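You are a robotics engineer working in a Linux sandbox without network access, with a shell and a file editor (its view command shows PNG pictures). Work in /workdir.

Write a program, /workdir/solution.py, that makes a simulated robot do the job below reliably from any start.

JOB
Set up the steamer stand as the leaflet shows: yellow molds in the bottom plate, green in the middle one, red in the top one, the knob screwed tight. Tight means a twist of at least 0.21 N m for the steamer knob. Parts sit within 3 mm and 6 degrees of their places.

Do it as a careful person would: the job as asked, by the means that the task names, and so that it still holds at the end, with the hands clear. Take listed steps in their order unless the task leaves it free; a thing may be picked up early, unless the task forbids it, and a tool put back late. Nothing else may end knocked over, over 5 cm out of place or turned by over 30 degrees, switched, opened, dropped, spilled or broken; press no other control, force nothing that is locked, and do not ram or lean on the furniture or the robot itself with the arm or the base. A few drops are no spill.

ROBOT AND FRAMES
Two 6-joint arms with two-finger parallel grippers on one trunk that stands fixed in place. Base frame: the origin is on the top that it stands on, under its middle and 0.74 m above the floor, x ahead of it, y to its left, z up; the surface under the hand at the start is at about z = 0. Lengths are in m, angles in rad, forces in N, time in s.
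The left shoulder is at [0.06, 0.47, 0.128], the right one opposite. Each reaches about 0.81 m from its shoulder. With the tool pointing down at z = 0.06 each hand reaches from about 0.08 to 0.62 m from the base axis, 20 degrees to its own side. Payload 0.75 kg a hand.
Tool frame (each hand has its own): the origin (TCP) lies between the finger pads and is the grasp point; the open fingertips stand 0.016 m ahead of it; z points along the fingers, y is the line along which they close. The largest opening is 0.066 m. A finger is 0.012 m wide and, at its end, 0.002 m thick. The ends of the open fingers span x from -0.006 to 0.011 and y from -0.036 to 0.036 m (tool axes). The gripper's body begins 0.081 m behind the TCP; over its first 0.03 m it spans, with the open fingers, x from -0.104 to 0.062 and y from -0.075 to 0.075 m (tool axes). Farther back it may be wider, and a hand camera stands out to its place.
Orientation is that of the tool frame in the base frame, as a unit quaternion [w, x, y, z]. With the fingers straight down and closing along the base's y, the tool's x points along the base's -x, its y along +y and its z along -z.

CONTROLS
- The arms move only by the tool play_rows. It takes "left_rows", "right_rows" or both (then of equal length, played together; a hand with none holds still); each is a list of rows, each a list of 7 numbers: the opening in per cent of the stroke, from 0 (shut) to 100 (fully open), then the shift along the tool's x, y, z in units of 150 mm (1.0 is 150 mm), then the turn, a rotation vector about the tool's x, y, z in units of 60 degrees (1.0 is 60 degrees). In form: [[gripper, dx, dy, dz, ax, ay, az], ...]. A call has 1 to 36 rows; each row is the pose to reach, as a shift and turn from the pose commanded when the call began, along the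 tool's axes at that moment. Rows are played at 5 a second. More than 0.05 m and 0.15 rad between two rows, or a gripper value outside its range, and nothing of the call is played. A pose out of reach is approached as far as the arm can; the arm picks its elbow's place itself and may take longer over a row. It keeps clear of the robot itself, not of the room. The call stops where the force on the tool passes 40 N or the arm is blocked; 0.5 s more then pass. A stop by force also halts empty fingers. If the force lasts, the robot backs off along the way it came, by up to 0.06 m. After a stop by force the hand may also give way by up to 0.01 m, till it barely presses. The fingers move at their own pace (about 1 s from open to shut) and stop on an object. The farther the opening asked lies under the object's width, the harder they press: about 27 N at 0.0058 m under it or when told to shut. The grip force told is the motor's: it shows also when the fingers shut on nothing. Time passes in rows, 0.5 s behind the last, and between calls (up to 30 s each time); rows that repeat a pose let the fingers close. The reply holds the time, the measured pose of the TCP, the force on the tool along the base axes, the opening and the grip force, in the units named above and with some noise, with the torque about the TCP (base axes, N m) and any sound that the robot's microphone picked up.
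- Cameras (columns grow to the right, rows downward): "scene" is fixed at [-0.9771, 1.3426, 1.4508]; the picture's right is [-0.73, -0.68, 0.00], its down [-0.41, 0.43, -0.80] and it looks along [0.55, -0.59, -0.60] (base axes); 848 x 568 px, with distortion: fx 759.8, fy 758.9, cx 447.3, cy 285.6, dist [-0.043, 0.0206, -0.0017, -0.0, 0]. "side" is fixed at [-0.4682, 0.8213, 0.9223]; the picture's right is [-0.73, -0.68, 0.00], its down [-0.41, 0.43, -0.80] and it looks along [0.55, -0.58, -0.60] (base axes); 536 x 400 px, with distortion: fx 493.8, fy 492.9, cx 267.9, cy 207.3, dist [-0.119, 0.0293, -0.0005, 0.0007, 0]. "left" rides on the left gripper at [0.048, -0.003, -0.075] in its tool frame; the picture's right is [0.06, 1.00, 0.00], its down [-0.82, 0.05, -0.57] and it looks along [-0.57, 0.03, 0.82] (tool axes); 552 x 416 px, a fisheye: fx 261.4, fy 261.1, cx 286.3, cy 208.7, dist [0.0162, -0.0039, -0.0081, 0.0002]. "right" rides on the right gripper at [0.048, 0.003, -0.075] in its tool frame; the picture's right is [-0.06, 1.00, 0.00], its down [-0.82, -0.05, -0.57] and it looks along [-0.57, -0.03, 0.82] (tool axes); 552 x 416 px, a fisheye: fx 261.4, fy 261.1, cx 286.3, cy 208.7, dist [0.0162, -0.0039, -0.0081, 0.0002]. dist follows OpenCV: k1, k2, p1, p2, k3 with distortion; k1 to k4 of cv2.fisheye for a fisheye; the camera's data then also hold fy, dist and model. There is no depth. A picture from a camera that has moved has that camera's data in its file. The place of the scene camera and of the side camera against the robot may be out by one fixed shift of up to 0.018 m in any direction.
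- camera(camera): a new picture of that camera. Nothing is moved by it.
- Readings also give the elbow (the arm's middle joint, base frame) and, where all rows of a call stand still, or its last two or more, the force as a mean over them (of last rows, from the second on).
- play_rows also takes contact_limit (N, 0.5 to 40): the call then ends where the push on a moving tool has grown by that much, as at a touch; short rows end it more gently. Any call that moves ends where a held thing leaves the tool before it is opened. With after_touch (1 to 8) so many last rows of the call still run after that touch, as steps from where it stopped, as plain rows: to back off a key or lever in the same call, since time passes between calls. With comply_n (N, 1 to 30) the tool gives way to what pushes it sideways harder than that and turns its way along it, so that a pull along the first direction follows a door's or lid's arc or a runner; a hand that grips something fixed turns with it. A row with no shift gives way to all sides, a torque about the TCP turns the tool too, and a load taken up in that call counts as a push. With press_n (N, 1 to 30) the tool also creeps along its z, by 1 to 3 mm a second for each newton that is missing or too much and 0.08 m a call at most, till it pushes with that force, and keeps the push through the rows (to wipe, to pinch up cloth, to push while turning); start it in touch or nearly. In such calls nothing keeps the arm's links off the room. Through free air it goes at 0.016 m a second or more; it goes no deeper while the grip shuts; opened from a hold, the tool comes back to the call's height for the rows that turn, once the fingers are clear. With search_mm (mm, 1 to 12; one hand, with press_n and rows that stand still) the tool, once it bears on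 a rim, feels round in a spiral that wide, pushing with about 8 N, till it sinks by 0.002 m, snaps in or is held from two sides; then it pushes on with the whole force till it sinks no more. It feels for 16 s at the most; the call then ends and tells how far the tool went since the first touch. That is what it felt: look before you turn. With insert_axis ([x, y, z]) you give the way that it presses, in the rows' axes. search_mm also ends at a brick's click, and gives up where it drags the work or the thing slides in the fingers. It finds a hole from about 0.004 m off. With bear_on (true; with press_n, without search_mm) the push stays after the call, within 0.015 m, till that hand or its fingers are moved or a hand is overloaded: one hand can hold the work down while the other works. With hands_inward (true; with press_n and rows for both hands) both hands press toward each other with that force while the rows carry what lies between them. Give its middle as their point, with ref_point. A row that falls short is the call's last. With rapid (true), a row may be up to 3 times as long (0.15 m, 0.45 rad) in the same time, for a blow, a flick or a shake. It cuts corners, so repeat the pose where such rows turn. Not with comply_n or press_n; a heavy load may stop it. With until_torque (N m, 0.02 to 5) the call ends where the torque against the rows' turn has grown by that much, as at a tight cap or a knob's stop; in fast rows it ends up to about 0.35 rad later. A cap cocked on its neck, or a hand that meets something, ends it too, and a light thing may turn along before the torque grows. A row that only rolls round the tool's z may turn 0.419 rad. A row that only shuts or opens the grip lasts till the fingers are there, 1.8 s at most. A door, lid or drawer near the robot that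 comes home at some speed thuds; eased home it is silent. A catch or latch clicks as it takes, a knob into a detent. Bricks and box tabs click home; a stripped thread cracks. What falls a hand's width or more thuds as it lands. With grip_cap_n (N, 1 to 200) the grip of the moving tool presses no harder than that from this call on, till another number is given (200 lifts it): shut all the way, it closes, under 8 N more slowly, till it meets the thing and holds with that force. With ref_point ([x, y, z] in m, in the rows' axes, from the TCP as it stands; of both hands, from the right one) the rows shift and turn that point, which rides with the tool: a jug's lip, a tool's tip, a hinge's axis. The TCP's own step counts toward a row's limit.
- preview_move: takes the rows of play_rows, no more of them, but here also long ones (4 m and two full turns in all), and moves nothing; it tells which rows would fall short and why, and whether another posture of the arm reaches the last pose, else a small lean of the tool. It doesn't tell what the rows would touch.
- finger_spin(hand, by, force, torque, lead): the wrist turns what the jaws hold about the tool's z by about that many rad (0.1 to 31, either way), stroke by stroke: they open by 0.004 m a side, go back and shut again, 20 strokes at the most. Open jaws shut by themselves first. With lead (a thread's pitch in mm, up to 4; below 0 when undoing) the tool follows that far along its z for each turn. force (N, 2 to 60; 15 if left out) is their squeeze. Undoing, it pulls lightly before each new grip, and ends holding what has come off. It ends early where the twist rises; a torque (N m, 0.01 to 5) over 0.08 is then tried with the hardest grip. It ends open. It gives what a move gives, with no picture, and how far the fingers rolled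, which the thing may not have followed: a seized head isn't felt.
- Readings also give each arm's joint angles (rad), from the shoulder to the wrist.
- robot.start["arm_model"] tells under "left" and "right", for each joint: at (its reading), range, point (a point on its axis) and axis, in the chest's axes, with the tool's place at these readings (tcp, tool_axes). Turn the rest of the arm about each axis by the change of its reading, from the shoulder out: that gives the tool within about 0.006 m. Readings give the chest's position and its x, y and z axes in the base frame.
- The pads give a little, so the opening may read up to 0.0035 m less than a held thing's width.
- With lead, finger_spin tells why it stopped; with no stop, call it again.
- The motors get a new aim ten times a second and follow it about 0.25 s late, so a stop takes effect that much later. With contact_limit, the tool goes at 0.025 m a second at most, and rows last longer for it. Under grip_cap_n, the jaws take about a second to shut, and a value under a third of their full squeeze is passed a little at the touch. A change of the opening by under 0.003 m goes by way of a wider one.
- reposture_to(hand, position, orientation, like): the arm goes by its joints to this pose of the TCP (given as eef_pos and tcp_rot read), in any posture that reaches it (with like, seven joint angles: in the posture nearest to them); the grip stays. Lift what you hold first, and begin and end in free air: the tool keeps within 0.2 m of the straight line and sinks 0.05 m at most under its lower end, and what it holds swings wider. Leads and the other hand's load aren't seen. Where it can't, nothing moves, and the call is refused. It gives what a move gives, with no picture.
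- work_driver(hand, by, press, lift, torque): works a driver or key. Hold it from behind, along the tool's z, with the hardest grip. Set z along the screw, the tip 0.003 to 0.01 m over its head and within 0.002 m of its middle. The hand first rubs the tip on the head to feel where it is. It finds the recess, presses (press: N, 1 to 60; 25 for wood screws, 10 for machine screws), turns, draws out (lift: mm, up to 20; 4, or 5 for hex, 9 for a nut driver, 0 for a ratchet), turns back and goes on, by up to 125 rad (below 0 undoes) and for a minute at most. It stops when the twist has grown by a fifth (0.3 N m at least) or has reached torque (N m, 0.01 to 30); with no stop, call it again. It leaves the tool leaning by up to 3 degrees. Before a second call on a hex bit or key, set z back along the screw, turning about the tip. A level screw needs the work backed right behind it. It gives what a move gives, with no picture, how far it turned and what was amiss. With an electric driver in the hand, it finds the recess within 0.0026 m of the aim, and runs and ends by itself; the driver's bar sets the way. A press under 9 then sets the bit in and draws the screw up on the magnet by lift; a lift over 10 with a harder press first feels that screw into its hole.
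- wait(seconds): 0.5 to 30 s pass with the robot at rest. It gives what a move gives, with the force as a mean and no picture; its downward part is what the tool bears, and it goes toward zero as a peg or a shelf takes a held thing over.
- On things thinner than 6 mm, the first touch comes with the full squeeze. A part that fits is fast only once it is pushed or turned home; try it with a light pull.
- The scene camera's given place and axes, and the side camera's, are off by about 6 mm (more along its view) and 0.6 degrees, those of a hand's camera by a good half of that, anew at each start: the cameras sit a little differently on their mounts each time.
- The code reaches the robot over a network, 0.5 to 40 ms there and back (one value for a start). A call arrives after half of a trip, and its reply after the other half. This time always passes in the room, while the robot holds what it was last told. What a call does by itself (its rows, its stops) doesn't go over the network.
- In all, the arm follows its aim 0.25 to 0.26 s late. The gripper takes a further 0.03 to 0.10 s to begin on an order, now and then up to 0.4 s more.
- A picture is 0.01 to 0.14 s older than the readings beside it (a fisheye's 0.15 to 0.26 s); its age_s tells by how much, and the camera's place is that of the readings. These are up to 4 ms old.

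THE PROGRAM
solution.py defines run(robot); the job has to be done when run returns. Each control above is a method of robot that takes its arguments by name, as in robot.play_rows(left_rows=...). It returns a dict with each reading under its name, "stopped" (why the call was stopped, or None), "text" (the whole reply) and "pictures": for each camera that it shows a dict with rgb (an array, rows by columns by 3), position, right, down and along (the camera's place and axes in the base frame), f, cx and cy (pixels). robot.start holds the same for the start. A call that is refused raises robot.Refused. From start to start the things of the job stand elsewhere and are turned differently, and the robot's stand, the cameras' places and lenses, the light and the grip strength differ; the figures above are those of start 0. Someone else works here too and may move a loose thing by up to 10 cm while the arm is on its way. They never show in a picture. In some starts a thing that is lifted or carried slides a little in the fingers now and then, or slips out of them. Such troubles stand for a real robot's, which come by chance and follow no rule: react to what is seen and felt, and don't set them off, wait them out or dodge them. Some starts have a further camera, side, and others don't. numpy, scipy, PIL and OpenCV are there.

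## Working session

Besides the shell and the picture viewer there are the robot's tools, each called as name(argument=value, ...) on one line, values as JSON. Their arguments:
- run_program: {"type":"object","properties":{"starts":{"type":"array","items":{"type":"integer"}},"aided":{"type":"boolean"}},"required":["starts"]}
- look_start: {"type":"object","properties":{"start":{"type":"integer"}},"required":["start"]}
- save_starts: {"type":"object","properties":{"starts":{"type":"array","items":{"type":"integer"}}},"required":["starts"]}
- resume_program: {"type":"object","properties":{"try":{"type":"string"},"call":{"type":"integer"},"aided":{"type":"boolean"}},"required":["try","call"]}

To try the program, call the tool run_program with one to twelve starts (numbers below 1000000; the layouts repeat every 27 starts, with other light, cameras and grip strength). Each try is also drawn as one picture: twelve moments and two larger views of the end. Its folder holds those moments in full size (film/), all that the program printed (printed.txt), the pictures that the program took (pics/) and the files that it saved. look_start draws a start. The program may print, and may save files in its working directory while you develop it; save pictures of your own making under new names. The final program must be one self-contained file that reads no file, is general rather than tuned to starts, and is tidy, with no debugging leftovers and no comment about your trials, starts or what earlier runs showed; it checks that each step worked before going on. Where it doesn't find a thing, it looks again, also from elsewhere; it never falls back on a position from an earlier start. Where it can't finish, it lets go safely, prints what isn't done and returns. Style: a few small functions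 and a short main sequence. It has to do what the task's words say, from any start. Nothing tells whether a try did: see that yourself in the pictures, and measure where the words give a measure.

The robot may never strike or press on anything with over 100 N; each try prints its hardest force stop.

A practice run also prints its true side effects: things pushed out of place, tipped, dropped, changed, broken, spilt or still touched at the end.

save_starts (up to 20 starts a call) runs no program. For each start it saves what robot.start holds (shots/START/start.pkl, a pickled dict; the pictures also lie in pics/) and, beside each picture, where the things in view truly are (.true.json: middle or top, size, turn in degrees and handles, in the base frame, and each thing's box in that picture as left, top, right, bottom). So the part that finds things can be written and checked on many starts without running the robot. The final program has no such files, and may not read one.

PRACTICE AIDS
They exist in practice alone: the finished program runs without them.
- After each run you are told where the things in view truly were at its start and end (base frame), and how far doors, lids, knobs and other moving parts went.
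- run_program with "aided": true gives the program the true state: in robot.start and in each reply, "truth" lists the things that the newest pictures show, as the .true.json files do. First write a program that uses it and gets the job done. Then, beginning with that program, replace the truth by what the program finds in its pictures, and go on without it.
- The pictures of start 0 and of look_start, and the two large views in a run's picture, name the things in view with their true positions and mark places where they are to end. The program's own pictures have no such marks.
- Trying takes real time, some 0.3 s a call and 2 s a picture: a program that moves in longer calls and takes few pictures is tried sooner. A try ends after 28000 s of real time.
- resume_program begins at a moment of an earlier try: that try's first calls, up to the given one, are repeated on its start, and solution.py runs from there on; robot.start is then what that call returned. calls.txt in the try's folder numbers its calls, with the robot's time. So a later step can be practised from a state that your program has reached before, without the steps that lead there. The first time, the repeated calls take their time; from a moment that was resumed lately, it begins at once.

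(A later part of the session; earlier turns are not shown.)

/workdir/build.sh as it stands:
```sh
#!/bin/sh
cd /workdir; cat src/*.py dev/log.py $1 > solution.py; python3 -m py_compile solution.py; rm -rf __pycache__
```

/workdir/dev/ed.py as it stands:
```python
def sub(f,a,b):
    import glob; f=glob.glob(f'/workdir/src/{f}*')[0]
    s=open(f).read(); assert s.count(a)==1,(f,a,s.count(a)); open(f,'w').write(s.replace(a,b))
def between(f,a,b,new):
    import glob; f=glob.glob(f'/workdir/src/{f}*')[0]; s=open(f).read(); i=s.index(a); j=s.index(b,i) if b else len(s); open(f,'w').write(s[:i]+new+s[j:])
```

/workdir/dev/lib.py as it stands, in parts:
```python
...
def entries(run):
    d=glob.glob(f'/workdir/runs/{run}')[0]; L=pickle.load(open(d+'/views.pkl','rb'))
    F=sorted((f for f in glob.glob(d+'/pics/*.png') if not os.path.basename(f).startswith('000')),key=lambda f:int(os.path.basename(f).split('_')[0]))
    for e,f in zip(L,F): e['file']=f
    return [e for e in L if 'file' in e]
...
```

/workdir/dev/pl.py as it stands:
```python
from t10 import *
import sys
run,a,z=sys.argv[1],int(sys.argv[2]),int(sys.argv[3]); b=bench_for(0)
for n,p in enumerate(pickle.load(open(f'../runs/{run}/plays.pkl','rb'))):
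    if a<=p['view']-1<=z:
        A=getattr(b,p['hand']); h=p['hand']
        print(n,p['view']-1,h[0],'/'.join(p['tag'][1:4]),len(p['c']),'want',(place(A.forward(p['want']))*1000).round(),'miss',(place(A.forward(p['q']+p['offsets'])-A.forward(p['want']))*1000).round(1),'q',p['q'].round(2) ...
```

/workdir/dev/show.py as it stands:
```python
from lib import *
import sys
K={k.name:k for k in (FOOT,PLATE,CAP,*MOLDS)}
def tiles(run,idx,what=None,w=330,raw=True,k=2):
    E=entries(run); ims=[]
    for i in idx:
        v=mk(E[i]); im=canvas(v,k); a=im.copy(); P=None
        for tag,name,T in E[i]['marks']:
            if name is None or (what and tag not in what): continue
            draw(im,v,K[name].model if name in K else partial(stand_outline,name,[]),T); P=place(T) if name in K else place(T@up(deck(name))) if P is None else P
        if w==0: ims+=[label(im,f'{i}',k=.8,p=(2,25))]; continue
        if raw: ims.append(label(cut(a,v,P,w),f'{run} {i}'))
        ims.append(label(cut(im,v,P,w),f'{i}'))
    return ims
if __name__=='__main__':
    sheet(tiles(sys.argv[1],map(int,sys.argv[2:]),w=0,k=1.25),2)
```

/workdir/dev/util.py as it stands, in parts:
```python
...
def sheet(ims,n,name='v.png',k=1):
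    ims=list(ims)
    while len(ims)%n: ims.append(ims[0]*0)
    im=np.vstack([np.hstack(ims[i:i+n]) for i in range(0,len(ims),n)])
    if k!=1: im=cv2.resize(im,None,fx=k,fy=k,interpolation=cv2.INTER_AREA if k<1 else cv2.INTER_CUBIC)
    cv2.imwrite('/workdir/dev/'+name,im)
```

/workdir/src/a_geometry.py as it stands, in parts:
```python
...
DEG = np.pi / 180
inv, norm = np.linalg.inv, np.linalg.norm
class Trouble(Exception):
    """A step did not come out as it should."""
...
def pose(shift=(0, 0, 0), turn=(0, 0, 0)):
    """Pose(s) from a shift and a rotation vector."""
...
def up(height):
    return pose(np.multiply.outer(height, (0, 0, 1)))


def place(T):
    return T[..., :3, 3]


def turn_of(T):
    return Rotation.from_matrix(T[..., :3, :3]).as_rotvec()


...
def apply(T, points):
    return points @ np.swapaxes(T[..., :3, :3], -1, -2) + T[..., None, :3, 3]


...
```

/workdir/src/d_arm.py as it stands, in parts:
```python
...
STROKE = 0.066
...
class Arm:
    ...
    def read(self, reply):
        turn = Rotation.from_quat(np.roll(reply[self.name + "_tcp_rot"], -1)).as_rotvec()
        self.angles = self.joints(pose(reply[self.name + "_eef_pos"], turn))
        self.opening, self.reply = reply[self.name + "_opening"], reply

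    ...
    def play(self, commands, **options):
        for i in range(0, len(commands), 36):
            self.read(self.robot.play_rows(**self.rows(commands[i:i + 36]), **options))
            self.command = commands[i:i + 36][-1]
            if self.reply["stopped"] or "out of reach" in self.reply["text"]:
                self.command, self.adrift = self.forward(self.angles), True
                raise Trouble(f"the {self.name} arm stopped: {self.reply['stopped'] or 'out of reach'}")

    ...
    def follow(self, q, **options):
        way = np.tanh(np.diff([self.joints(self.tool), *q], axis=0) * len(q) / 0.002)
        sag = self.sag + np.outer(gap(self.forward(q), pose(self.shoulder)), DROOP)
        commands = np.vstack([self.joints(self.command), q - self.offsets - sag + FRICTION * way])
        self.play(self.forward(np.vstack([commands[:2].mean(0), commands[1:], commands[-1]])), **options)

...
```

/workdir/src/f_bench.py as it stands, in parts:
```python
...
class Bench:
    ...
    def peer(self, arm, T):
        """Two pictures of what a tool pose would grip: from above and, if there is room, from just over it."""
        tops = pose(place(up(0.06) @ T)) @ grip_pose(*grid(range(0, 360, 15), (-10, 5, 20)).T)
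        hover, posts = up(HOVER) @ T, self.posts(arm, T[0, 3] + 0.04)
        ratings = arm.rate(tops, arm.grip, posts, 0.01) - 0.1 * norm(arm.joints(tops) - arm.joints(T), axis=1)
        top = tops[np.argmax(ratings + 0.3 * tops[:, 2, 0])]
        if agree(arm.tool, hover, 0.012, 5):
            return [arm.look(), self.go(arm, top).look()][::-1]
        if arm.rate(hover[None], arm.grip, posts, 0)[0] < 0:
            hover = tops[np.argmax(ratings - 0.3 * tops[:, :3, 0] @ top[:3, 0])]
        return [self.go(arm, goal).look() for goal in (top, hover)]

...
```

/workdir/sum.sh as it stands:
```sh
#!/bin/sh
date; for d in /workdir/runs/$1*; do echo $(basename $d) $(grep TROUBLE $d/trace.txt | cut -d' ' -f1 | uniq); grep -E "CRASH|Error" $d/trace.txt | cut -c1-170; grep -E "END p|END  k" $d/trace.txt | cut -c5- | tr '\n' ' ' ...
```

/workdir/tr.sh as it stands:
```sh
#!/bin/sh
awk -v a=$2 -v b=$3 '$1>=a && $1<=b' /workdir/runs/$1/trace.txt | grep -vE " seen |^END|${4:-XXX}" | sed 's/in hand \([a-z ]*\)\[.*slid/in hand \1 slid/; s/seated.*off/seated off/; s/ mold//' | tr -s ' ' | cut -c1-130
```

run_program(starts=[0,37,15,8,1,4,11,13], aided=true)

```text
start 0: the program ran to its end; ended at 60 s after 563 calls; force stops 0; side effects: none; picture: runs/024_start0/film.png
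truly, at the start (base frame, m): steamer foot middle [0.223, 0.068, 0.091], turned 30.0 degrees; steamer plate middle [0.217, 0.468, 0.033], turned -179.0 degrees; batter mold middle [0.245, -0.101, 0.024], turned -95.0 degrees; batter mold middle [0.302, -0.241, 0.024], turned -95.0 degrees; batter mold middle [0.378, -0.18, 0.024], turned -95.0 degrees; steamer plate middle [0.201, 0.259, 0.033], turned 29.0 degrees; batter mold middle [0.239, -0.167, 0.024], turned -95.0 degrees; batter mold middle [0.315, -0.107, 0.024], turned -95.0 degrees; batter mold middle [0.372, -0.247, 0.024], turned -95.0 degrees; steamer plate middle [0.399, 0.347, 0.033], turned -32.0 degrees; batter mold middle [0.233, -0.234, 0.024], turned -95.0 degrees; batter mold middle [0.309, -0.174, 0.024], turned -95.0 degrees; batter mold middle [0.404, -0.101, 0.024], turned -109.0 degrees; steamer knob middle [0.296, -0.311, 0.028], turned -95.0 degrees; steamer mold board middle [0.305, -0.207, 0.005], turned -95.0 degrees; steamer stand leaflet middle [0.586, -0.038, 0.133], turned -87.0 degrees
truly, at the end (base frame, m): steamer foot middle [0.223, 0.068, 0.091], turned 30.0 degrees; steamer plate middle [0.217, 0.468, 0.033], turned -179.0 degrees; batter mold middle [0.245, -0.101, 0.024], turned -95.0 degrees; batter mold middle [0.302, -0.241, 0.024], turned -95.0 degrees; batter mold middle [0.378, -0.18, 0.024], turned -95.0 degrees; steamer plate middle [0.201, 0.259, 0.033], turned 29.0 degrees; batter mold middle [0.239, -0.167, 0.024], turned -95.0 degrees; batter mold middle [0.315, -0.107, 0.024], turned -95.0 degrees; batter mold middle [0.372, -0.247, 0.024], turned -95.0 degrees; steamer plate middle [0.399, 0.347, 0.033], turned -32.0 degrees; batter mold middle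 [0.233, -0.234, 0.024], turned -95.0 degrees; batter mold middle [0.309, -0.174, 0.024], turned -95.0 degrees; batter mold middle [0.404, -0.101, 0.024], turned -109.0 degrees; steamer knob middle [0.296, -0.311, 0.028], turned -95.0 degrees; steamer mold board middle [0.305, -0.207, 0.005], turned -95.0 degrees; steamer stand leaflet middle [0.586, -0.038, 0.133], turned -87.0 degrees
Trouble: the left arm has no clear way
Trouble: the left arm has no clear way
Trouble: the left arm has no clear way
Trouble: the left arm has no clear way
Trouble: the left arm has no clear way
Trouble: the left arm has no clear way
Not done: arm calibration, plate 1, yellow molds, plate 2, green molds, plate 3, red molds, knob
Trouble: the left arm has no clear way
Trouble: the left arm has no clear way
Trouble: the left arm has no clear way
Trouble: the left arm has no clear way
Trouble: the left arm has no clear way
Trouble: the left arm has no clear way

start 37: the program ran to its end; ended at 430 s after 677 calls; force stops 0; side effects: st foot is still touched; picture: runs/024_start37/film.png
truly, at the start (base frame, m): steamer foot middle [0.349, -0.004, 0.091], turned -153.0 degrees; steamer plate middle [0.211, 0.444, 0.033], turned 93.0 degrees; batter mold middle [0.27, -0.141, 0.024], turned -96.0 degrees; batter mold middle [0.326, -0.282, 0.024], turned -96.0 degrees; batter mold middle [0.44, -0.223, 0.024], turned -41.0 degrees; steamer plate middle [0.301, 0.216, 0.032], turned -4.0 degrees; batter mold middle [0.263, -0.208, 0.024], turned -96.0 degrees; batter mold middle [0.34, -0.149, 0.024], turned -96.0 degrees; batter mold middle [0.395, -0.289, 0.024], turned -96.0 degrees; steamer plate middle [0.475, 0.396, 0.033], turned 83.0 degrees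; batter mold middle [0.256, -0.275, 0.024], turned -96.0 degrees; batter mold middle [0.333, -0.215, 0.024], turned -96.0 degrees; batter mold middle [0.467, -0.152, 0.018], turned 98.0 degrees; steamer knob middle [0.337, -0.346, 0.028], turned 38.0 degrees; steamer mold board middle [0.329, -0.248, 0.005], turned -96.0 degrees; steamer stand leaflet middle [0.612, 0.043, 0.133], turned -92.0 degrees
truly, at the end (base frame, m): steamer foot middle [0.268, 0.054, 0.091], turned -155.0 degrees; steamer plate middle [0.211, 0.444, 0.033], turned 93.0 degrees; batter mold middle [0.244, 0.086, 0.033], turned -71.0 degrees; batter mold middle [0.326, -0.282, 0.024], turned -96.0 degrees; batter mold middle [0.307, 0.06, 0.033], turned 117.0 degrees; steamer plate middle [0.269, 0.054, 0.053], turned 98.0 degrees; batter mold middle [0.263, -0.208, 0.024], turned -96.0 degrees; batter mold middle [0.34, -0.149, 0.024], turned -96.0 degrees; batter mold middle [0.395, -0.289, 0.024], turned -96.0 degrees; steamer plate middle [0.475, 0.396, 0.033], turned 83.0 degrees; batter mold middle [0.256, -0.275, 0.024], turned -96.0 degrees; batter mold middle [0.333, -0.215, 0.024], turned -96.0 degrees; batter mold middle [0.467, -0.152, 0.018], turned 98.0 degrees; steamer knob middle [0.337, -0.346, 0.028], turned 38.0 degrees; steamer plate board middle [0.348, 0.369, 0.005], turned -87.0 degrees; steamer stand leaflet middle [0.612, 0.043, 0.133], turned -92.0 degrees
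Trouble: the right arm has no clear way
Trouble: the right arm has no clear way
Trouble: the right arm has no clear way
Trouble: the right arm has no clear way
Trouble: the right arm has no clear way
Trouble: the right arm has no clear way
Not done: yellow molds, plate 2, green molds, plate 3, red molds, knob
Trouble: the right arm has no clear way
Trouble: the right arm has no clear way
Trouble: the right arm has no clear way
Trouble: the right arm has no clear way
Trouble: the right arm has no clear way
Trouble: the right arm has no clear way

start 15: the program ran to its end; ended at 69 s after 566 calls; force stops 0; side effects: none; picture: runs/024_start15/film.png
truly, at the start (base frame, m): steamer foot middle [0.158, 0.048, 0.091], turned 43.0 degrees; steamer plate middle [0.276, 0.394, 0.033], turned -90.0 degrees; batter mold middle [0.172, -0.148, 0.014], turned 83.0 degrees; batter mold middle [0.339, -0.279, 0.024], turned -88.0 degrees; batter mold middle [0.468, -0.207, 0.018], turned 148.0 degrees; steamer plate middle [0.276, 0.246, 0.033], turned -90.0 degrees; batter mold middle [0.267, -0.214, 0.024], turned -88.0 degrees; batter mold middle [0.288, -0.15, 0.024], turned 159.0 degrees; batter mold middle [0.409, -0.277, 0.024], turned -88.0 degrees; steamer plate middle [0.406, 0.32, 0.033], turned -30.0 degrees; batter mold middle [0.269, -0.281, 0.024], turned -88.0 degrees; batter mold middle [0.337, -0.212, 0.024], turned -88.0 degrees; batter mold middle [0.405, -0.143, 0.024], turned -88.0 degrees; steamer knob middle [0.341, -0.35, 0.028], turned -88.0 degrees; steamer mold board middle [0.338, -0.245, 0.005], turned -88.0 degrees; steamer plate board middle [0.34, 0.32, 0.005], turned -90.0 degrees
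truly, at the end (base frame, m): steamer foot middle [0.158, 0.048, 0.091], turned 43.0 degrees; steamer plate middle [0.276, 0.394, 0.033], turned -90.0 degrees; batter mold middle [0.172, -0.148, 0.014], turned 83.0 degrees; batter mold middle [0.339, -0.279, 0.024], turned -88.0 degrees; batter mold middle [0.468, -0.207, 0.018], turned 148.0 degrees; steamer plate middle [0.276, 0.246, 0.033], turned -90.0 degrees; batter mold middle [0.267, -0.214, 0.024], turned -88.0 degrees; batter mold middle [0.288, -0.15, 0.024], turned 159.0 degrees; batter mold middle [0.409, -0.277, 0.024], turned -88.0 degrees; steamer plate middle [0.406, 0.32, 0.033], turned -30.0 degrees; batter mold middle [0.269, -0.281, 0.024], turned -88.0 degrees; batter mold middle [0.337, -0.212, 0.024], turned -88.0 degrees; batter mold middle [0.405, -0.143, 0.024], turned -88.0 degrees; steamer knob middle [0.341, -0.35, 0.028], turned -88.0 degrees; steamer mold board middle [0.338, -0.245, 0.005], turned -88.0 degrees; steamer plate board middle [0.34, 0.32, 0.005], turned -90.0 degrees
Trouble: the left arm has no clear way
Trouble: the left arm has no clear way
Trouble: the left arm has no clear way
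Trouble: the left arm has no clear way
Trouble: the left arm has no clear way
Trouble: the left arm has no clear way
Not done: arm calibration, plate 1, yellow molds, plate 2, green molds, plate 3, red molds, knob
Trouble: the left arm has no clear way
Trouble: the left arm has no clear way
Trouble: the left arm has no clear way
Trouble: the left arm has no clear way
Trouble: the left arm has no clear way
Trouble: the left arm has no clear way

start 8: the program ran to its end; ended at 381 s after 632 calls; force stops 0; side effects: none; picture: runs/024_start8/film.png
truly, at the start (base frame, m): steamer foot middle [0.391, 0.038, 0.091], turned 162.0 degrees; steamer plate middle [0.278, 0.373, 0.033], turned -98.0 degrees; batter mold middle [0.248, -0.199, 0.024], turned -80.0 degrees; batter mold middle [0.329, -0.323, 0.024], turned 172.0 degrees; batter mold middle [0.397, -0.242, 0.024], turned -80.0 degrees; steamer plate middle [0.182, 0.151, 0.031], turned -121.0 degrees; batter mold middle [0.259, -0.266, 0.024], turned -80.0 degrees; batter mold middle [0.317, -0.188, 0.024], turned -80.0 degrees; batter mold middle [0.408, -0.308, 0.024], turned -80.0 degrees; steamer plate middle [0.396, 0.281, 0.033], turned -38.0 degrees; batter mold middle [0.27, -0.332, 0.024], turned -80.0 degrees; batter mold middle [0.328, -0.254, 0.024], turned -80.0 degrees; batter mold middle [0.386, -0.176, 0.024], turned -80.0 degrees; steamer knob middle [0.351, -0.39, 0.028], turned -80.0 degrees; steamer mold board middle [0.333, -0.286, 0.005], turned -80.0 degrees; steamer plate board middle [0.33, 0.291, 0.005], turned -98.0 degrees
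truly, at the end (base frame, m): steamer foot middle [0.282, 0.045, 0.091], turned 153.0 degrees; steamer plate middle [0.278, 0.373, 0.033], turned -98.0 degrees; batter mold middle [0.258, 0.076, 0.033], turned -63.0 degrees; batter mold middle [0.329, -0.323, 0.024], turned 172.0 degrees; batter mold middle [0.322, 0.05, 0.033], turned 56.0 degrees; steamer plate middle [0.282, 0.044, 0.053], turned -23.0 degrees; batter mold middle [0.259, -0.266, 0.024], turned -80.0 degrees; batter mold middle [0.317, -0.188, 0.024], turned -80.0 degrees; batter mold middle [0.408, -0.308, 0.024], turned -80.0 degrees; steamer plate middle [0.396, 0.281, 0.033], turned -38.0 degrees; batter mold middle [0.27, -0.332, 0.024], turned -80.0 degrees; batter mold middle [0.328, -0.254, 0.024], turned -80.0 degrees; batter mold middle [0.386, -0.176, 0.024], turned -80.0 degrees; steamer knob middle [0.351, -0.39, 0.028], turned -80.0 degrees; steamer plate board middle [0.33, 0.291, 0.005], turned -98.0 degrees; steamer stand leaflet middle [0.604, -0.007, 0.133], turned -90.0 degrees
Trouble: the right arm has no clear way
Trouble: the right arm has no clear way
Trouble: the right arm has no clear way
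Trouble: the right arm has no clear way
Trouble: the right arm has no clear way
Trouble: the right arm has no clear way
Not done: yellow molds, plate 2, green molds, plate 3, red molds, knob
Trouble: the right arm has no clear way
Trouble: the right arm has no clear way
Trouble: the right arm has no clear way
Trouble: the right arm has no clear way
Trouble: the right arm has no clear way
Trouble: the right arm has no clear way

start 1: the program ran to its end; ended at 456 s after 459 calls; force stops 0; side effects: none; picture: runs/024_start1/film.png
truly, at the start (base frame, m): steamer foot middle [0.206, 0.064, 0.091], turned -96.0 degrees; steamer plate middle [0.226, 0.444, 0.033], turned -90.0 degrees; batter mold middle [0.221, -0.062, 0.024], turned -101.0 degrees; batter mold middle [0.264, -0.207, 0.024], turned -101.0 degrees; batter mold middle [0.346, -0.154, 0.024], turned -101.0 degrees; steamer plate middle [0.226, 0.296, 0.033], turned -90.0 degrees; batter mold middle [0.208, -0.128, 0.024], turned -101.0 degrees; batter mold middle [0.29, -0.075, 0.024], turned -101.0 degrees; batter mold middle [0.333, -0.22, 0.024], turned -101.0 degrees; steamer plate middle [0.356, 0.37, 0.033], turned -30.0 degrees; batter mold middle [0.195, -0.193, 0.024], turned -101.0 degrees; batter mold middle [0.277, -0.141, 0.024], turned -101.0 degrees; batter mold middle [0.409, -0.096, 0.019], turned 108.0 degrees; steamer knob middle [0.25, -0.276, 0.028], turned -101.0 degrees; steamer mold board middle [0.271, -0.173, 0.005], turned -101.0 degrees; steamer stand leaflet middle [0.556, 0.072, 0.133], turned -90.0 degrees
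truly, at the end (base frame, m): steamer foot middle [0.206, 0.064, 0.091], turned -96.0 degrees; steamer plate middle [0.226, 0.444, 0.033], turned -90.0 degrees; batter mold middle [0.221, -0.062, 0.024], turned -101.0 degrees; batter mold middle [0.264, -0.207, 0.024], turned -101.0 degrees; batter mold middle [0.346, -0.154, 0.024], turned -101.0 degrees; steamer plate middle [0.226, 0.296, 0.033], turned -90.0 degrees; batter mold middle [0.208, -0.128, 0.024], turned -101.0 degrees; batter mold middle [0.29, -0.075, 0.024], turned -101.0 degrees; batter mold middle [0.333, -0.22, 0.024], turned -101.0 degrees; steamer plate middle [0.356, 0.37, 0.033], turned -30.0 degrees; batter mold middle [0.195, -0.193, 0.024], turned -101.0 degrees; batter mold middle [0.277, -0.141, 0.024], turned -101.0 degrees; batter mold middle [0.409, -0.096, 0.019], turned 108.0 degrees; steamer knob middle [0.25, -0.276, 0.028], turned -101.0 degrees; steamer plate board middle [0.29, 0.37, 0.005], turned -90.0 degrees; steamer mold board middle [0.271, -0.173, 0.005], turned -101.0 degrees
Trouble: the left arm has no clear way
Trouble: the left arm has no clear way
Trouble: the left arm has no clear way
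Trouble: the left arm has no clear way
Trouble: the left arm has no clear way
Trouble: the left arm has no clear way
Not done: arm calibration, plate 1, yellow molds, plate 2, green molds, plate 3, red molds, knob

start 4: the program ran to its end; ended at 69 s after 566 calls; force stops 0; side effects: none; picture: runs/024_start4/film.png
truly, at the start (base frame, m): steamer foot middle [0.176, 0.076, 0.091], turned 109.0 degrees; steamer plate middle [0.226, 0.394, 0.033], turned -90.0 degrees; batter mold middle [0.166, -0.129, 0.024], turned 174.0 degrees; batter mold middle [0.253, -0.285, 0.024], turned -98.0 degrees; batter mold middle [0.387, -0.231, 0.018], turned 167.0 degrees; steamer plate middle [0.226, 0.246, 0.033], turned -90.0 degrees; batter mold middle [0.192, -0.209, 0.024], turned -98.0 degrees; batter mold middle [0.271, -0.153, 0.024], turned -98.0 degrees; batter mold middle [0.322, -0.295, 0.024], turned -98.0 degrees; steamer plate middle [0.356, 0.32, 0.033], turned -30.0 degrees; batter mold middle [0.183, -0.276, 0.024], turned -98.0 degrees; batter mold middle [0.262, -0.219, 0.024], turned -98.0 degrees; batter mold middle [0.34, -0.162, 0.024], turned -98.0 degrees; steamer knob middle [0.243, -0.356, 0.028], turned -98.0 degrees; steamer mold board middle [0.257, -0.252, 0.005], turned -98.0 degrees; steamer stand leaflet middle [0.567, 0.016, 0.133], turned -89.0 degrees
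truly, at the end (base frame, m): steamer foot middle [0.176, 0.076, 0.091], turned 109.0 degrees; steamer plate middle [0.226, 0.394, 0.033], turned -90.0 degrees; batter mold middle [0.166, -0.129, 0.024], turned 174.0 degrees; batter mold middle [0.253, -0.285, 0.024], turned -98.0 degrees; batter mold middle [0.387, -0.231, 0.018], turned 167.0 degrees; steamer plate middle [0.226, 0.246, 0.033], turned -90.0 degrees; batter mold middle [0.192, -0.209, 0.024], turned -98.0 degrees; batter mold middle [0.271, -0.153, 0.024], turned -98.0 degrees; batter mold middle [0.322, -0.295, 0.024], turned -98.0 degrees; steamer plate middle [0.356, 0.32, 0.033], turned -30.0 degrees; batter mold middle [0.183, -0.276, 0.024], turned -98.0 degrees; batter mold middle [0.262, -0.219, 0.024], turned -98.0 degrees; batter mold middle [0.34, -0.162, 0.024], turned -98.0 degrees; steamer knob middle [0.243, -0.356, 0.028], turned -98.0 degrees; steamer mold board middle [0.257, -0.252, 0.005], turned -98.0 degrees; steamer stand leaflet middle [0.567, 0.016, 0.133], turned -89.0 degrees
Trouble: the left arm has no clear way
Trouble: the left arm has no clear way
Trouble: the left arm has no clear way
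Trouble: the left arm has no clear way
Trouble: the left arm has no clear way
Trouble: the left arm has no clear way
Not done: arm calibration, plate 1, yellow molds, plate 2, green molds, plate 3, red molds, knob
Trouble: the left arm has no clear way
Trouble: the left arm has no clear way
Trouble: the left arm has no clear way
Trouble: the left arm has no clear way
Trouble: the left arm has no clear way
Trouble: the left arm has no clear way

start 11: the program ran to its end; ended at 72 s after 555 calls; force stops 0; side effects: none; picture: runs/024_start11/film.png
truly, at the start (base frame, m): steamer foot middle [0.149, 0.068, 0.091], turned -48.0 degrees; steamer plate middle [0.277, 0.419, 0.033], turned -88.0 degrees; batter mold middle [0.241, -0.189, 0.024], turned -80.0 degrees; batter mold middle [0.333, -0.31, 0.024], turned -80.0 degrees; batter mold middle [0.441, -0.217, 0.018], turned -89.0 degrees; steamer plate middle [0.282, 0.271, 0.033], turned -88.0 degrees; batter mold middle [0.253, -0.255, 0.024], turned -80.0 degrees; batter mold middle [0.31, -0.178, 0.024], turned -80.0 degrees; batter mold middle [0.402, -0.298, 0.024], turned -80.0 degrees; steamer plate middle [0.409, 0.349, 0.033], turned -28.0 degrees; batter mold middle [0.264, -0.321, 0.024], turned -80.0 degrees; batter mold middle [0.322, -0.244, 0.024], turned -80.0 degrees; batter mold middle [0.379, -0.166, 0.024], turned -80.0 degrees; steamer knob middle [0.345, -0.38, 0.028], turned -80.0 degrees; steamer mold board middle [0.327, -0.276, 0.005], turned -80.0 degrees; steamer stand leaflet middle [0.608, 0.03, 0.133], turned -89.0 degrees
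truly, at the end (base frame, m): steamer foot middle [0.149, 0.068, 0.091], turned -48.0 degrees; steamer plate middle [0.277, 0.419, 0.033], turned -88.0 degrees; batter mold middle [0.241, -0.189, 0.024], turned -80.0 degrees; batter mold middle [0.333, -0.31, 0.024], turned -80.0 degrees; batter mold middle [0.441, -0.217, 0.018], turned -89.0 degrees; steamer plate middle [0.282, 0.271, 0.033], turned -88.0 degrees; batter mold middle [0.253, -0.255, 0.024], turned -80.0 degrees; batter mold middle [0.31, -0.178, 0.024], turned -80.0 degrees; batter mold middle [0.402, -0.298, 0.024], turned -80.0 degrees; steamer plate middle [0.409, 0.349, 0.033], turned -28.0 degrees; batter mold middle [0.264, -0.321, 0.024], turned -80.0 degrees; batter mold middle [0.322, -0.244, 0.024], turned -80.0 degrees; batter mold middle [0.379, -0.166, 0.024], turned -80.0 degrees; steamer knob middle [0.345, -0.38, 0.028], turned -80.0 degrees; steamer mold board middle [0.327, -0.276, 0.005], turned -80.0 degrees; steamer plate board middle [0.343, 0.347, 0.005], turned -88.0 degrees
Trouble: the left arm has no clear way
Trouble: the left arm has no clear way
Trouble: the left arm has no clear way
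Trouble: the left arm has no clear way
Trouble: the left arm has no clear way
Trouble: the left arm has no clear way
Not done: arm calibration, plate 1, yellow molds, plate 2, green molds, plate 3, red molds, knob
Trouble: the left arm has no clear way
Trouble: the left arm has no clear way
Trouble: the left arm has no clear way
Trouble: the left arm has no clear way
Trouble: the left arm has no clear way
Trouble: the left arm has no clear way

start 13: the program ran to its end; ended at 403 s after 714 calls; force stops 0; side effects: none; picture: runs/024_start13/film.png
truly, at the start (base frame, m): steamer foot middle [0.388, 0.033, 0.091], turned -112.0 degrees; steamer plate middle [0.276, 0.394, 0.033], turned -90.0 degrees; batter mold middle [0.252, -0.158, 0.024], turned -87.0 degrees; batter mold middle [0.329, -0.289, 0.024], turned -87.0 degrees; batter mold middle [0.395, -0.218, 0.024], turned -87.0 degrees; steamer plate middle [0.209, 0.237, 0.033], turned 1.0 degrees; batter mold middle [0.256, -0.225, 0.024], turned -87.0 degrees; batter mold middle [0.322, -0.155, 0.024], turned -87.0 degrees; batter mold middle [0.399, -0.285, 0.024], turned -87.0 degrees; steamer plate middle [0.406, 0.32, 0.033], turned -30.0 degrees; batter mold middle [0.259, -0.292, 0.024], turned -87.0 degrees; batter mold middle [0.325, -0.222, 0.024], turned -87.0 degrees; batter mold middle [0.392, -0.151, 0.024], turned -87.0 degrees; steamer knob middle [0.332, -0.359, 0.028], turned -87.0 degrees; steamer mold board middle [0.327, -0.255, 0.005], turned -87.0 degrees; steamer plate board middle [0.34, 0.32, 0.005], turned -90.0 degrees
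truly, at the end (base frame, m): steamer foot middle [0.272, 0.049, 0.091], turned -121.0 degrees; steamer plate middle [0.276, 0.394, 0.033], turned -90.0 degrees; batter mold middle [0.248, 0.082, 0.033], turned 141.0 degrees; batter mold middle [0.329, -0.289, 0.024], turned -87.0 degrees; batter mold middle [0.312, 0.056, 0.033], turned 70.0 degrees; steamer plate middle [0.272, 0.05, 0.053], turned 98.0 degrees; batter mold middle [0.256, -0.225, 0.024], turned -87.0 degrees; batter mold middle [0.322, -0.155, 0.024], turned -87.0 degrees; batter mold middle [0.393, -0.351, 0.024], turned -89.0 degrees; steamer plate middle [0.406, 0.32, 0.033], turned -30.0 degrees; batter mold middle [0.259, -0.292, 0.024], turned -87.0 degrees; batter mold middle [0.325, -0.222, 0.024], turned -87.0 degrees; batter mold middle [0.392, -0.151, 0.024], turned -87.0 degrees; steamer knob middle [0.332, -0.359, 0.028], turned -87.0 degrees; steamer plate board middle [0.34, 0.32, 0.005], turned -90.0 degrees; steamer stand leaflet middle [0.614, -0.011, 0.133], turned -88.0 degrees
Trouble: the right arm has no clear way
Trouble: the right arm has no clear way
Trouble: the right arm has no clear way
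Trouble: the right arm has no clear way
Trouble: the right arm has no clear way
Trouble: the right arm has no clear way
Not done: yellow molds, plate 2, green molds, plate 3, red molds, knob
Trouble: the right arm has no clear way
Trouble: the right arm has no clear way
Trouble: the right arm has no clear way
Trouble: the right arm has no clear way
Trouble: the right arm has no clear way
Trouble: the right arm has no clear way
```

```bash
cd /workdir; ./sum.sh 024
```

```text
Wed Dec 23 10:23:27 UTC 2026
024_start0 7
plate r400 z33 t0 y61; r192 z33 t0 y29; r330 z33 t0 y88;  knob r386 z28 t0 y265; END  mold r170 z24 t0; r319 z24 t0; r292 z24 t0; r236 z24 t0; r198 z24 t0; r348 z24 t0; r302 z24 t0; r257 z24 t0; r248 z24 t0;;
 line
024_start1 8 19 30 41 52 63
plate r381 z33 t0 y30; r233 z33 t0 y30; r341 z33 t0 y90;  knob r343 z28 t0 y259; END  mold r258 z19 t37; r127 z24 t0; r277 z24 t0; r259 z24 t0; r192 z24 t0; r162 z24 t0; r311 z24 t0; r257 z24 t0; r217 z24 t0;;
 line
024_start11 8
plate r374 z33 t0 y32; r243 z33 t0 y32; r383 z33 t0 y92;  knob r489 z28 t0 y280; END  mold r408 z18 t32; r273 z24 t0; r420 z24 t0; r339 z24 t0; r294 z24 t0; r445 z24 t0; r406 z24 t0; r357 z24 t0; r328 z24 t0;;
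 line
024_start13 47
plate r345 z33 t0 y30; r302 z33 t0 y90; r1 z53 t0 y98;  knob r412 z28 t0 y273; END  mold r343 z24 t0; r274 z24 t0; r210 z24 t0; r418 z24 t0; r341 z24 t0; r276 z24 t0; r233 z24 t0;;
 line -0
024_start15 8
plate r366 z33 t0 y30; r230 z33 t0 y30; r368 z33 t0 y90;  knob r438 z28 t0 y272; END  mold r196 z14 t0; r401 z18 t59; r374 z24 t0; r284 z24 t0; r237 z24 t0; r411 z24 t0; r347 z24 t0; r316 z24 t0; r312 z24 t0;;
 line
024_start37 36 49
plate r394 z33 t0 y93; r400 z33 t0 y83; r1 z53 t0 y98;  knob r406 z28 t0 y38; END  mold r286 z18 t23; r341 z24 t0; r262 z24 t0; r215 z24 t0; r366 z24 t0; r329 z24 t0; r277 z24 t0;;
 line -0
024_start4 8
plate r322 z33 t0 y30; r177 z33 t0 y30; r303 z33 t0 y90;  knob r437 z28 t0 y262; END  mold r373 z18 t24; r205 z24 t0; r369 z24 t0; r285 z24 t0; r248 z24 t0; r399 z24 t0; r352 z24 t0; r307 z24 t0; r289 z24 t0;;
 line
024_start8 43
plate r328 z33 t0 y22; r262 z33 t0 y82; r1 z53 t0 y97;  knob r440 z28 t0 y280; END  mold r371 z24 t0; r312 z24 t0; r236 z24 t0; r375 z24 t0; r377 z24 t0; r303 z24 t0; r244 z24 t0;;
 line -0
```

```bash
cd /workdir/dev; python3 - <<'E'
from ed import *
between('d_',"    def rows(","            self.command = commands[i:i + 36][-1]",'''    def play(self, commands, **options):
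        for i in range(0, len(commands), 36):
            steps = inv(self.command) @ commands[i:i + 36]
            rows = np.c_[np.full(len(steps), 100 * min(1, self.grip / STROKE)), place(steps) / 0.15, turn_of(steps) / (60 * DEG)]
            self.read(self.robot.play_rows(**{self.name + "_rows": rows.tolist()}, **options))
''')
between('d_',"        for _, q in sorted(ways","    def set_grip",'''        if not ways:
            raise Trouble(f"the {self.name} arm has no clear way")
        self.follow(min(ways, key=lambda way: way[0])[1][1:])

''')
E
cd ..; ./build.sh; ./tr.sh 024_start37 30 49 "plan|TROUBLE the r" | tail -22; cd dev; python3 pl.py 024_start37 47 49 | tail -8; python3 - <<'E'
from show import *
E=entries('024_start37'); S=[m[2] for e in E for m in e['marks'] if m[0]=='stand'][-1]
for i in (47,48,49): print(i,(apply(inv(E[i]['tool'])@S,np.array([[0,0,.181],[0,0,.13],[0,0,.075]]))*1000).round().ravel(),E[i]['opening'])
sheet(tiles('024_start37',[48,49],w=0,k=1.25),2)
E
```

```text
30 stand 1 [274.2 51.9 -1.5] t[-0. 0.] h-113.4 [] 0.7
30 shares [0. 0. 0.]
32 again yellow [ 269.9 -145.4 23.4] t[-0.4 0.3] h-0.5 0.81
33 in hand yellow slid [ 0.2 0.5 -0.2] t[ 0.1 -0.1] h-0.0 [0.71, 0.49] 0.0428
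34 in hand yellow slid [ 0.7 -0.1 -0.3] t[ 0.1 -0. ] h0.0 [0.63, 0.67] 0.0423
34 stand 1 [273. 50.9 -1.5] t[-0. -0.2] h-113.3 [] 0.79
34 down True [0.4 0.2 5.6]
36 seated off [ 1.1 0.6 -4.1] t[-4.5 -7.6] h-127.3 0.43
41 stand 1 [274.1 51.7 -0.9] t[-0. 0.] h-113.7 [2] 0.73
41 shares [0. 0. 0.96]
43 again yellow [ 439. -229.5 25.3] t[ 0. -0.3] h-0.0 0.86
45 again yellow [ 438.2 -230. 24.4] t[-0.3 0.4] h-0.3 0.8
46 in hand yellow slid [-0. -1.2 -0.9] t[-0.1 0. ] h-0.0 [0.56, 0.56] 0.0427
47 in hand yellow slid [-0.6 0.6 0.3] t[ 0. -0.1] h0.0 [0.59, 0.61] 0.0427
47 stand 1 [273.6 52. 0.5] t[0.2 0.1] h-113.3 [2] 0.81
47 down True [-0.8 -0.8 2.6]
49 seated off [ 1. -1.4 -3.1] t[-6.9 5.6] h-6.3 0.51
49 cpu 137.2555
122 47 r follow/move/settle 3 want [315.  54.  71.] miss [-0.5 -0.  -1.2] q [ 0.96  0.76  1.06  0.58  1.18 -1.5 ] F [-0.1, 0.5, 0.8] 0.0427  
123 47 r follow/move/settle 3 want [315.  54.  71.] miss [-0.8  0.2  0.8] q [ 0.96  0.76  1.05  0.58  1.19 -1.5 ] F [-3.2, -4.9, -2.3] 0.0427  
124 47 r follow/move/settle 3 want [315.  54.  71.] miss [-0.4  0.6  1. ] q [ 0.96  0.76  1.05  0.58  1.18 -1.51] F [1.5, 1.8, 0.3] 0.0427  
125 47 r follow/move/sink 5 want [315.  54.  63.] miss [-0.8 -0.8 -2.5] q [ 0.96  0.77  1.07  0.59  1.16 -1.52] F [-2.1, -4.0, 0.3] 0.0427  
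126 47 r follow/move/sink 3 want [315.  54.  57.] miss [-0.8 -0.8 -1.4] q [ 0.96  0.77  1.08  0.59  1.16 -1.52] F [-0.7, -2.3, 0.6] 0.0427  
127 47 r let_go/add_mold/fill_plate 2 want [315.  54.  57.] miss [-1.4  0.6 -1. ] q [ 0.96  0.78  1.07  0.6   1.15 -1.53] F [0.2, 1.8, 2.5] 0.0547  
128 47 r follow/move/let_go 7 want [314.  55.  91.] miss [-0.2 -1.4 -6.5] q [ 0.96  0.75  1.02  0.57  1.23 -1.47] F [0.7, 1.7, -3.3] 0.0547  
129 48 r follow/travel/go 19 want [308.  52. 121.] miss [ 0.   1.4 -4.8] q [ 1.26  0.71  0.91 -0.34  1.31 -2.17] F [2.9, 6.7, 6.3] 0.0547  
47 [-73.  33. -62. -44.  33. -20. -13.  34.  25.] 0.0427
48 [-74.  34. -67. -44.  33. -25. -13.  33.  20.] 0.0547
49 [ -9.  -7. -73. -27.  -7. -25. -46.  -7.  27.] 0.0547
```

View /workdir/dev/v.png

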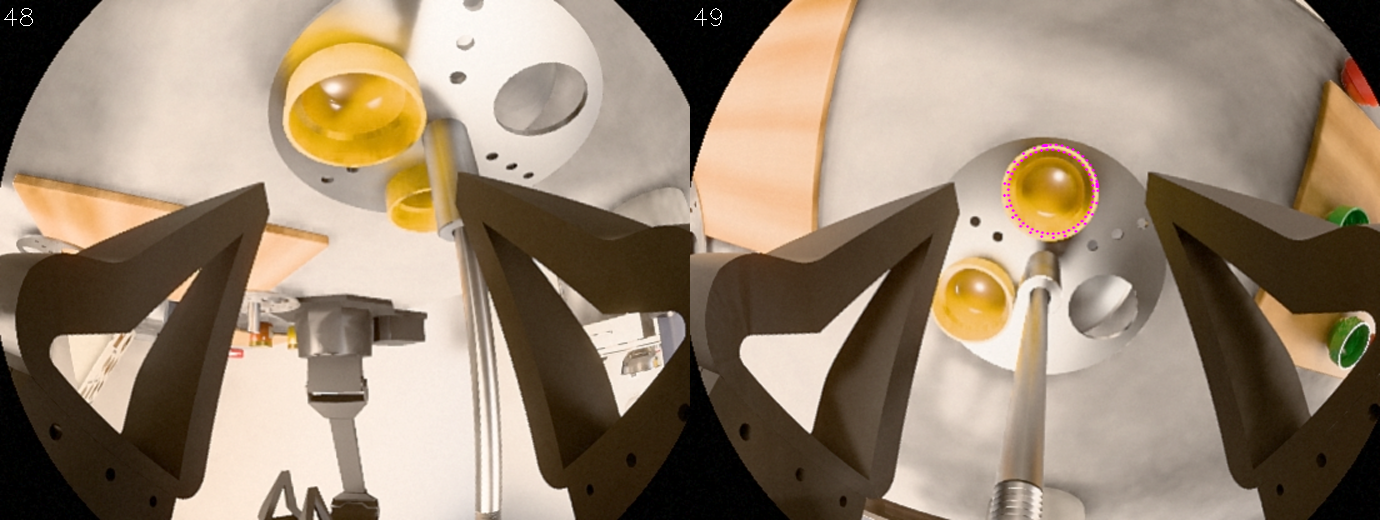

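```bash
cd /workdir/dev; python3 - <<'E'
from ed import *
sub('f_',"pose(place(up(0.06) @ T))","pose(place(up(0.075) @ T))")
E
cd ..; ./build.sh; cd dev; python3 t20.py 27; sed -n '/def play/,/def anchor/p' ../src/d_arm.py
```

```text
26 [[ 0.11  0.    7.    0.03  0.06]
 [ 0.46  0.    9.    0.05  0.08]
 [ 1.7   0.   22.5   0.11  0.14]
 [ 5.16  0.09 38.    0.11  0.16]
 [ 5.42  0.15 41.    0.11  0.16]]
    def play(self, commands, **options):
        for i in range(0, len(commands), 36):
            steps = inv(self.command) @ commands[i:i + 36]
            rows = np.c_[np.full(len(steps), 100 * min(1, self.grip / STROKE)), place(steps) / 0.15, turn_of(steps) / (60 * DEG)]
            self.read(self.robot.play_rows(**{self.name + "_rows": rows.tolist()}, **options))
            self.command = commands[i:i + 36][-1]
            if self.reply["stopped"] or "out of reach" in self.reply["text"]:
                self.command, self.adrift = self.forward(self.angles), True
                raise Trouble(f"the {self.name} arm stopped: {self.reply['stopped'] or 'out of reach'}")

    def anchor(self):
```

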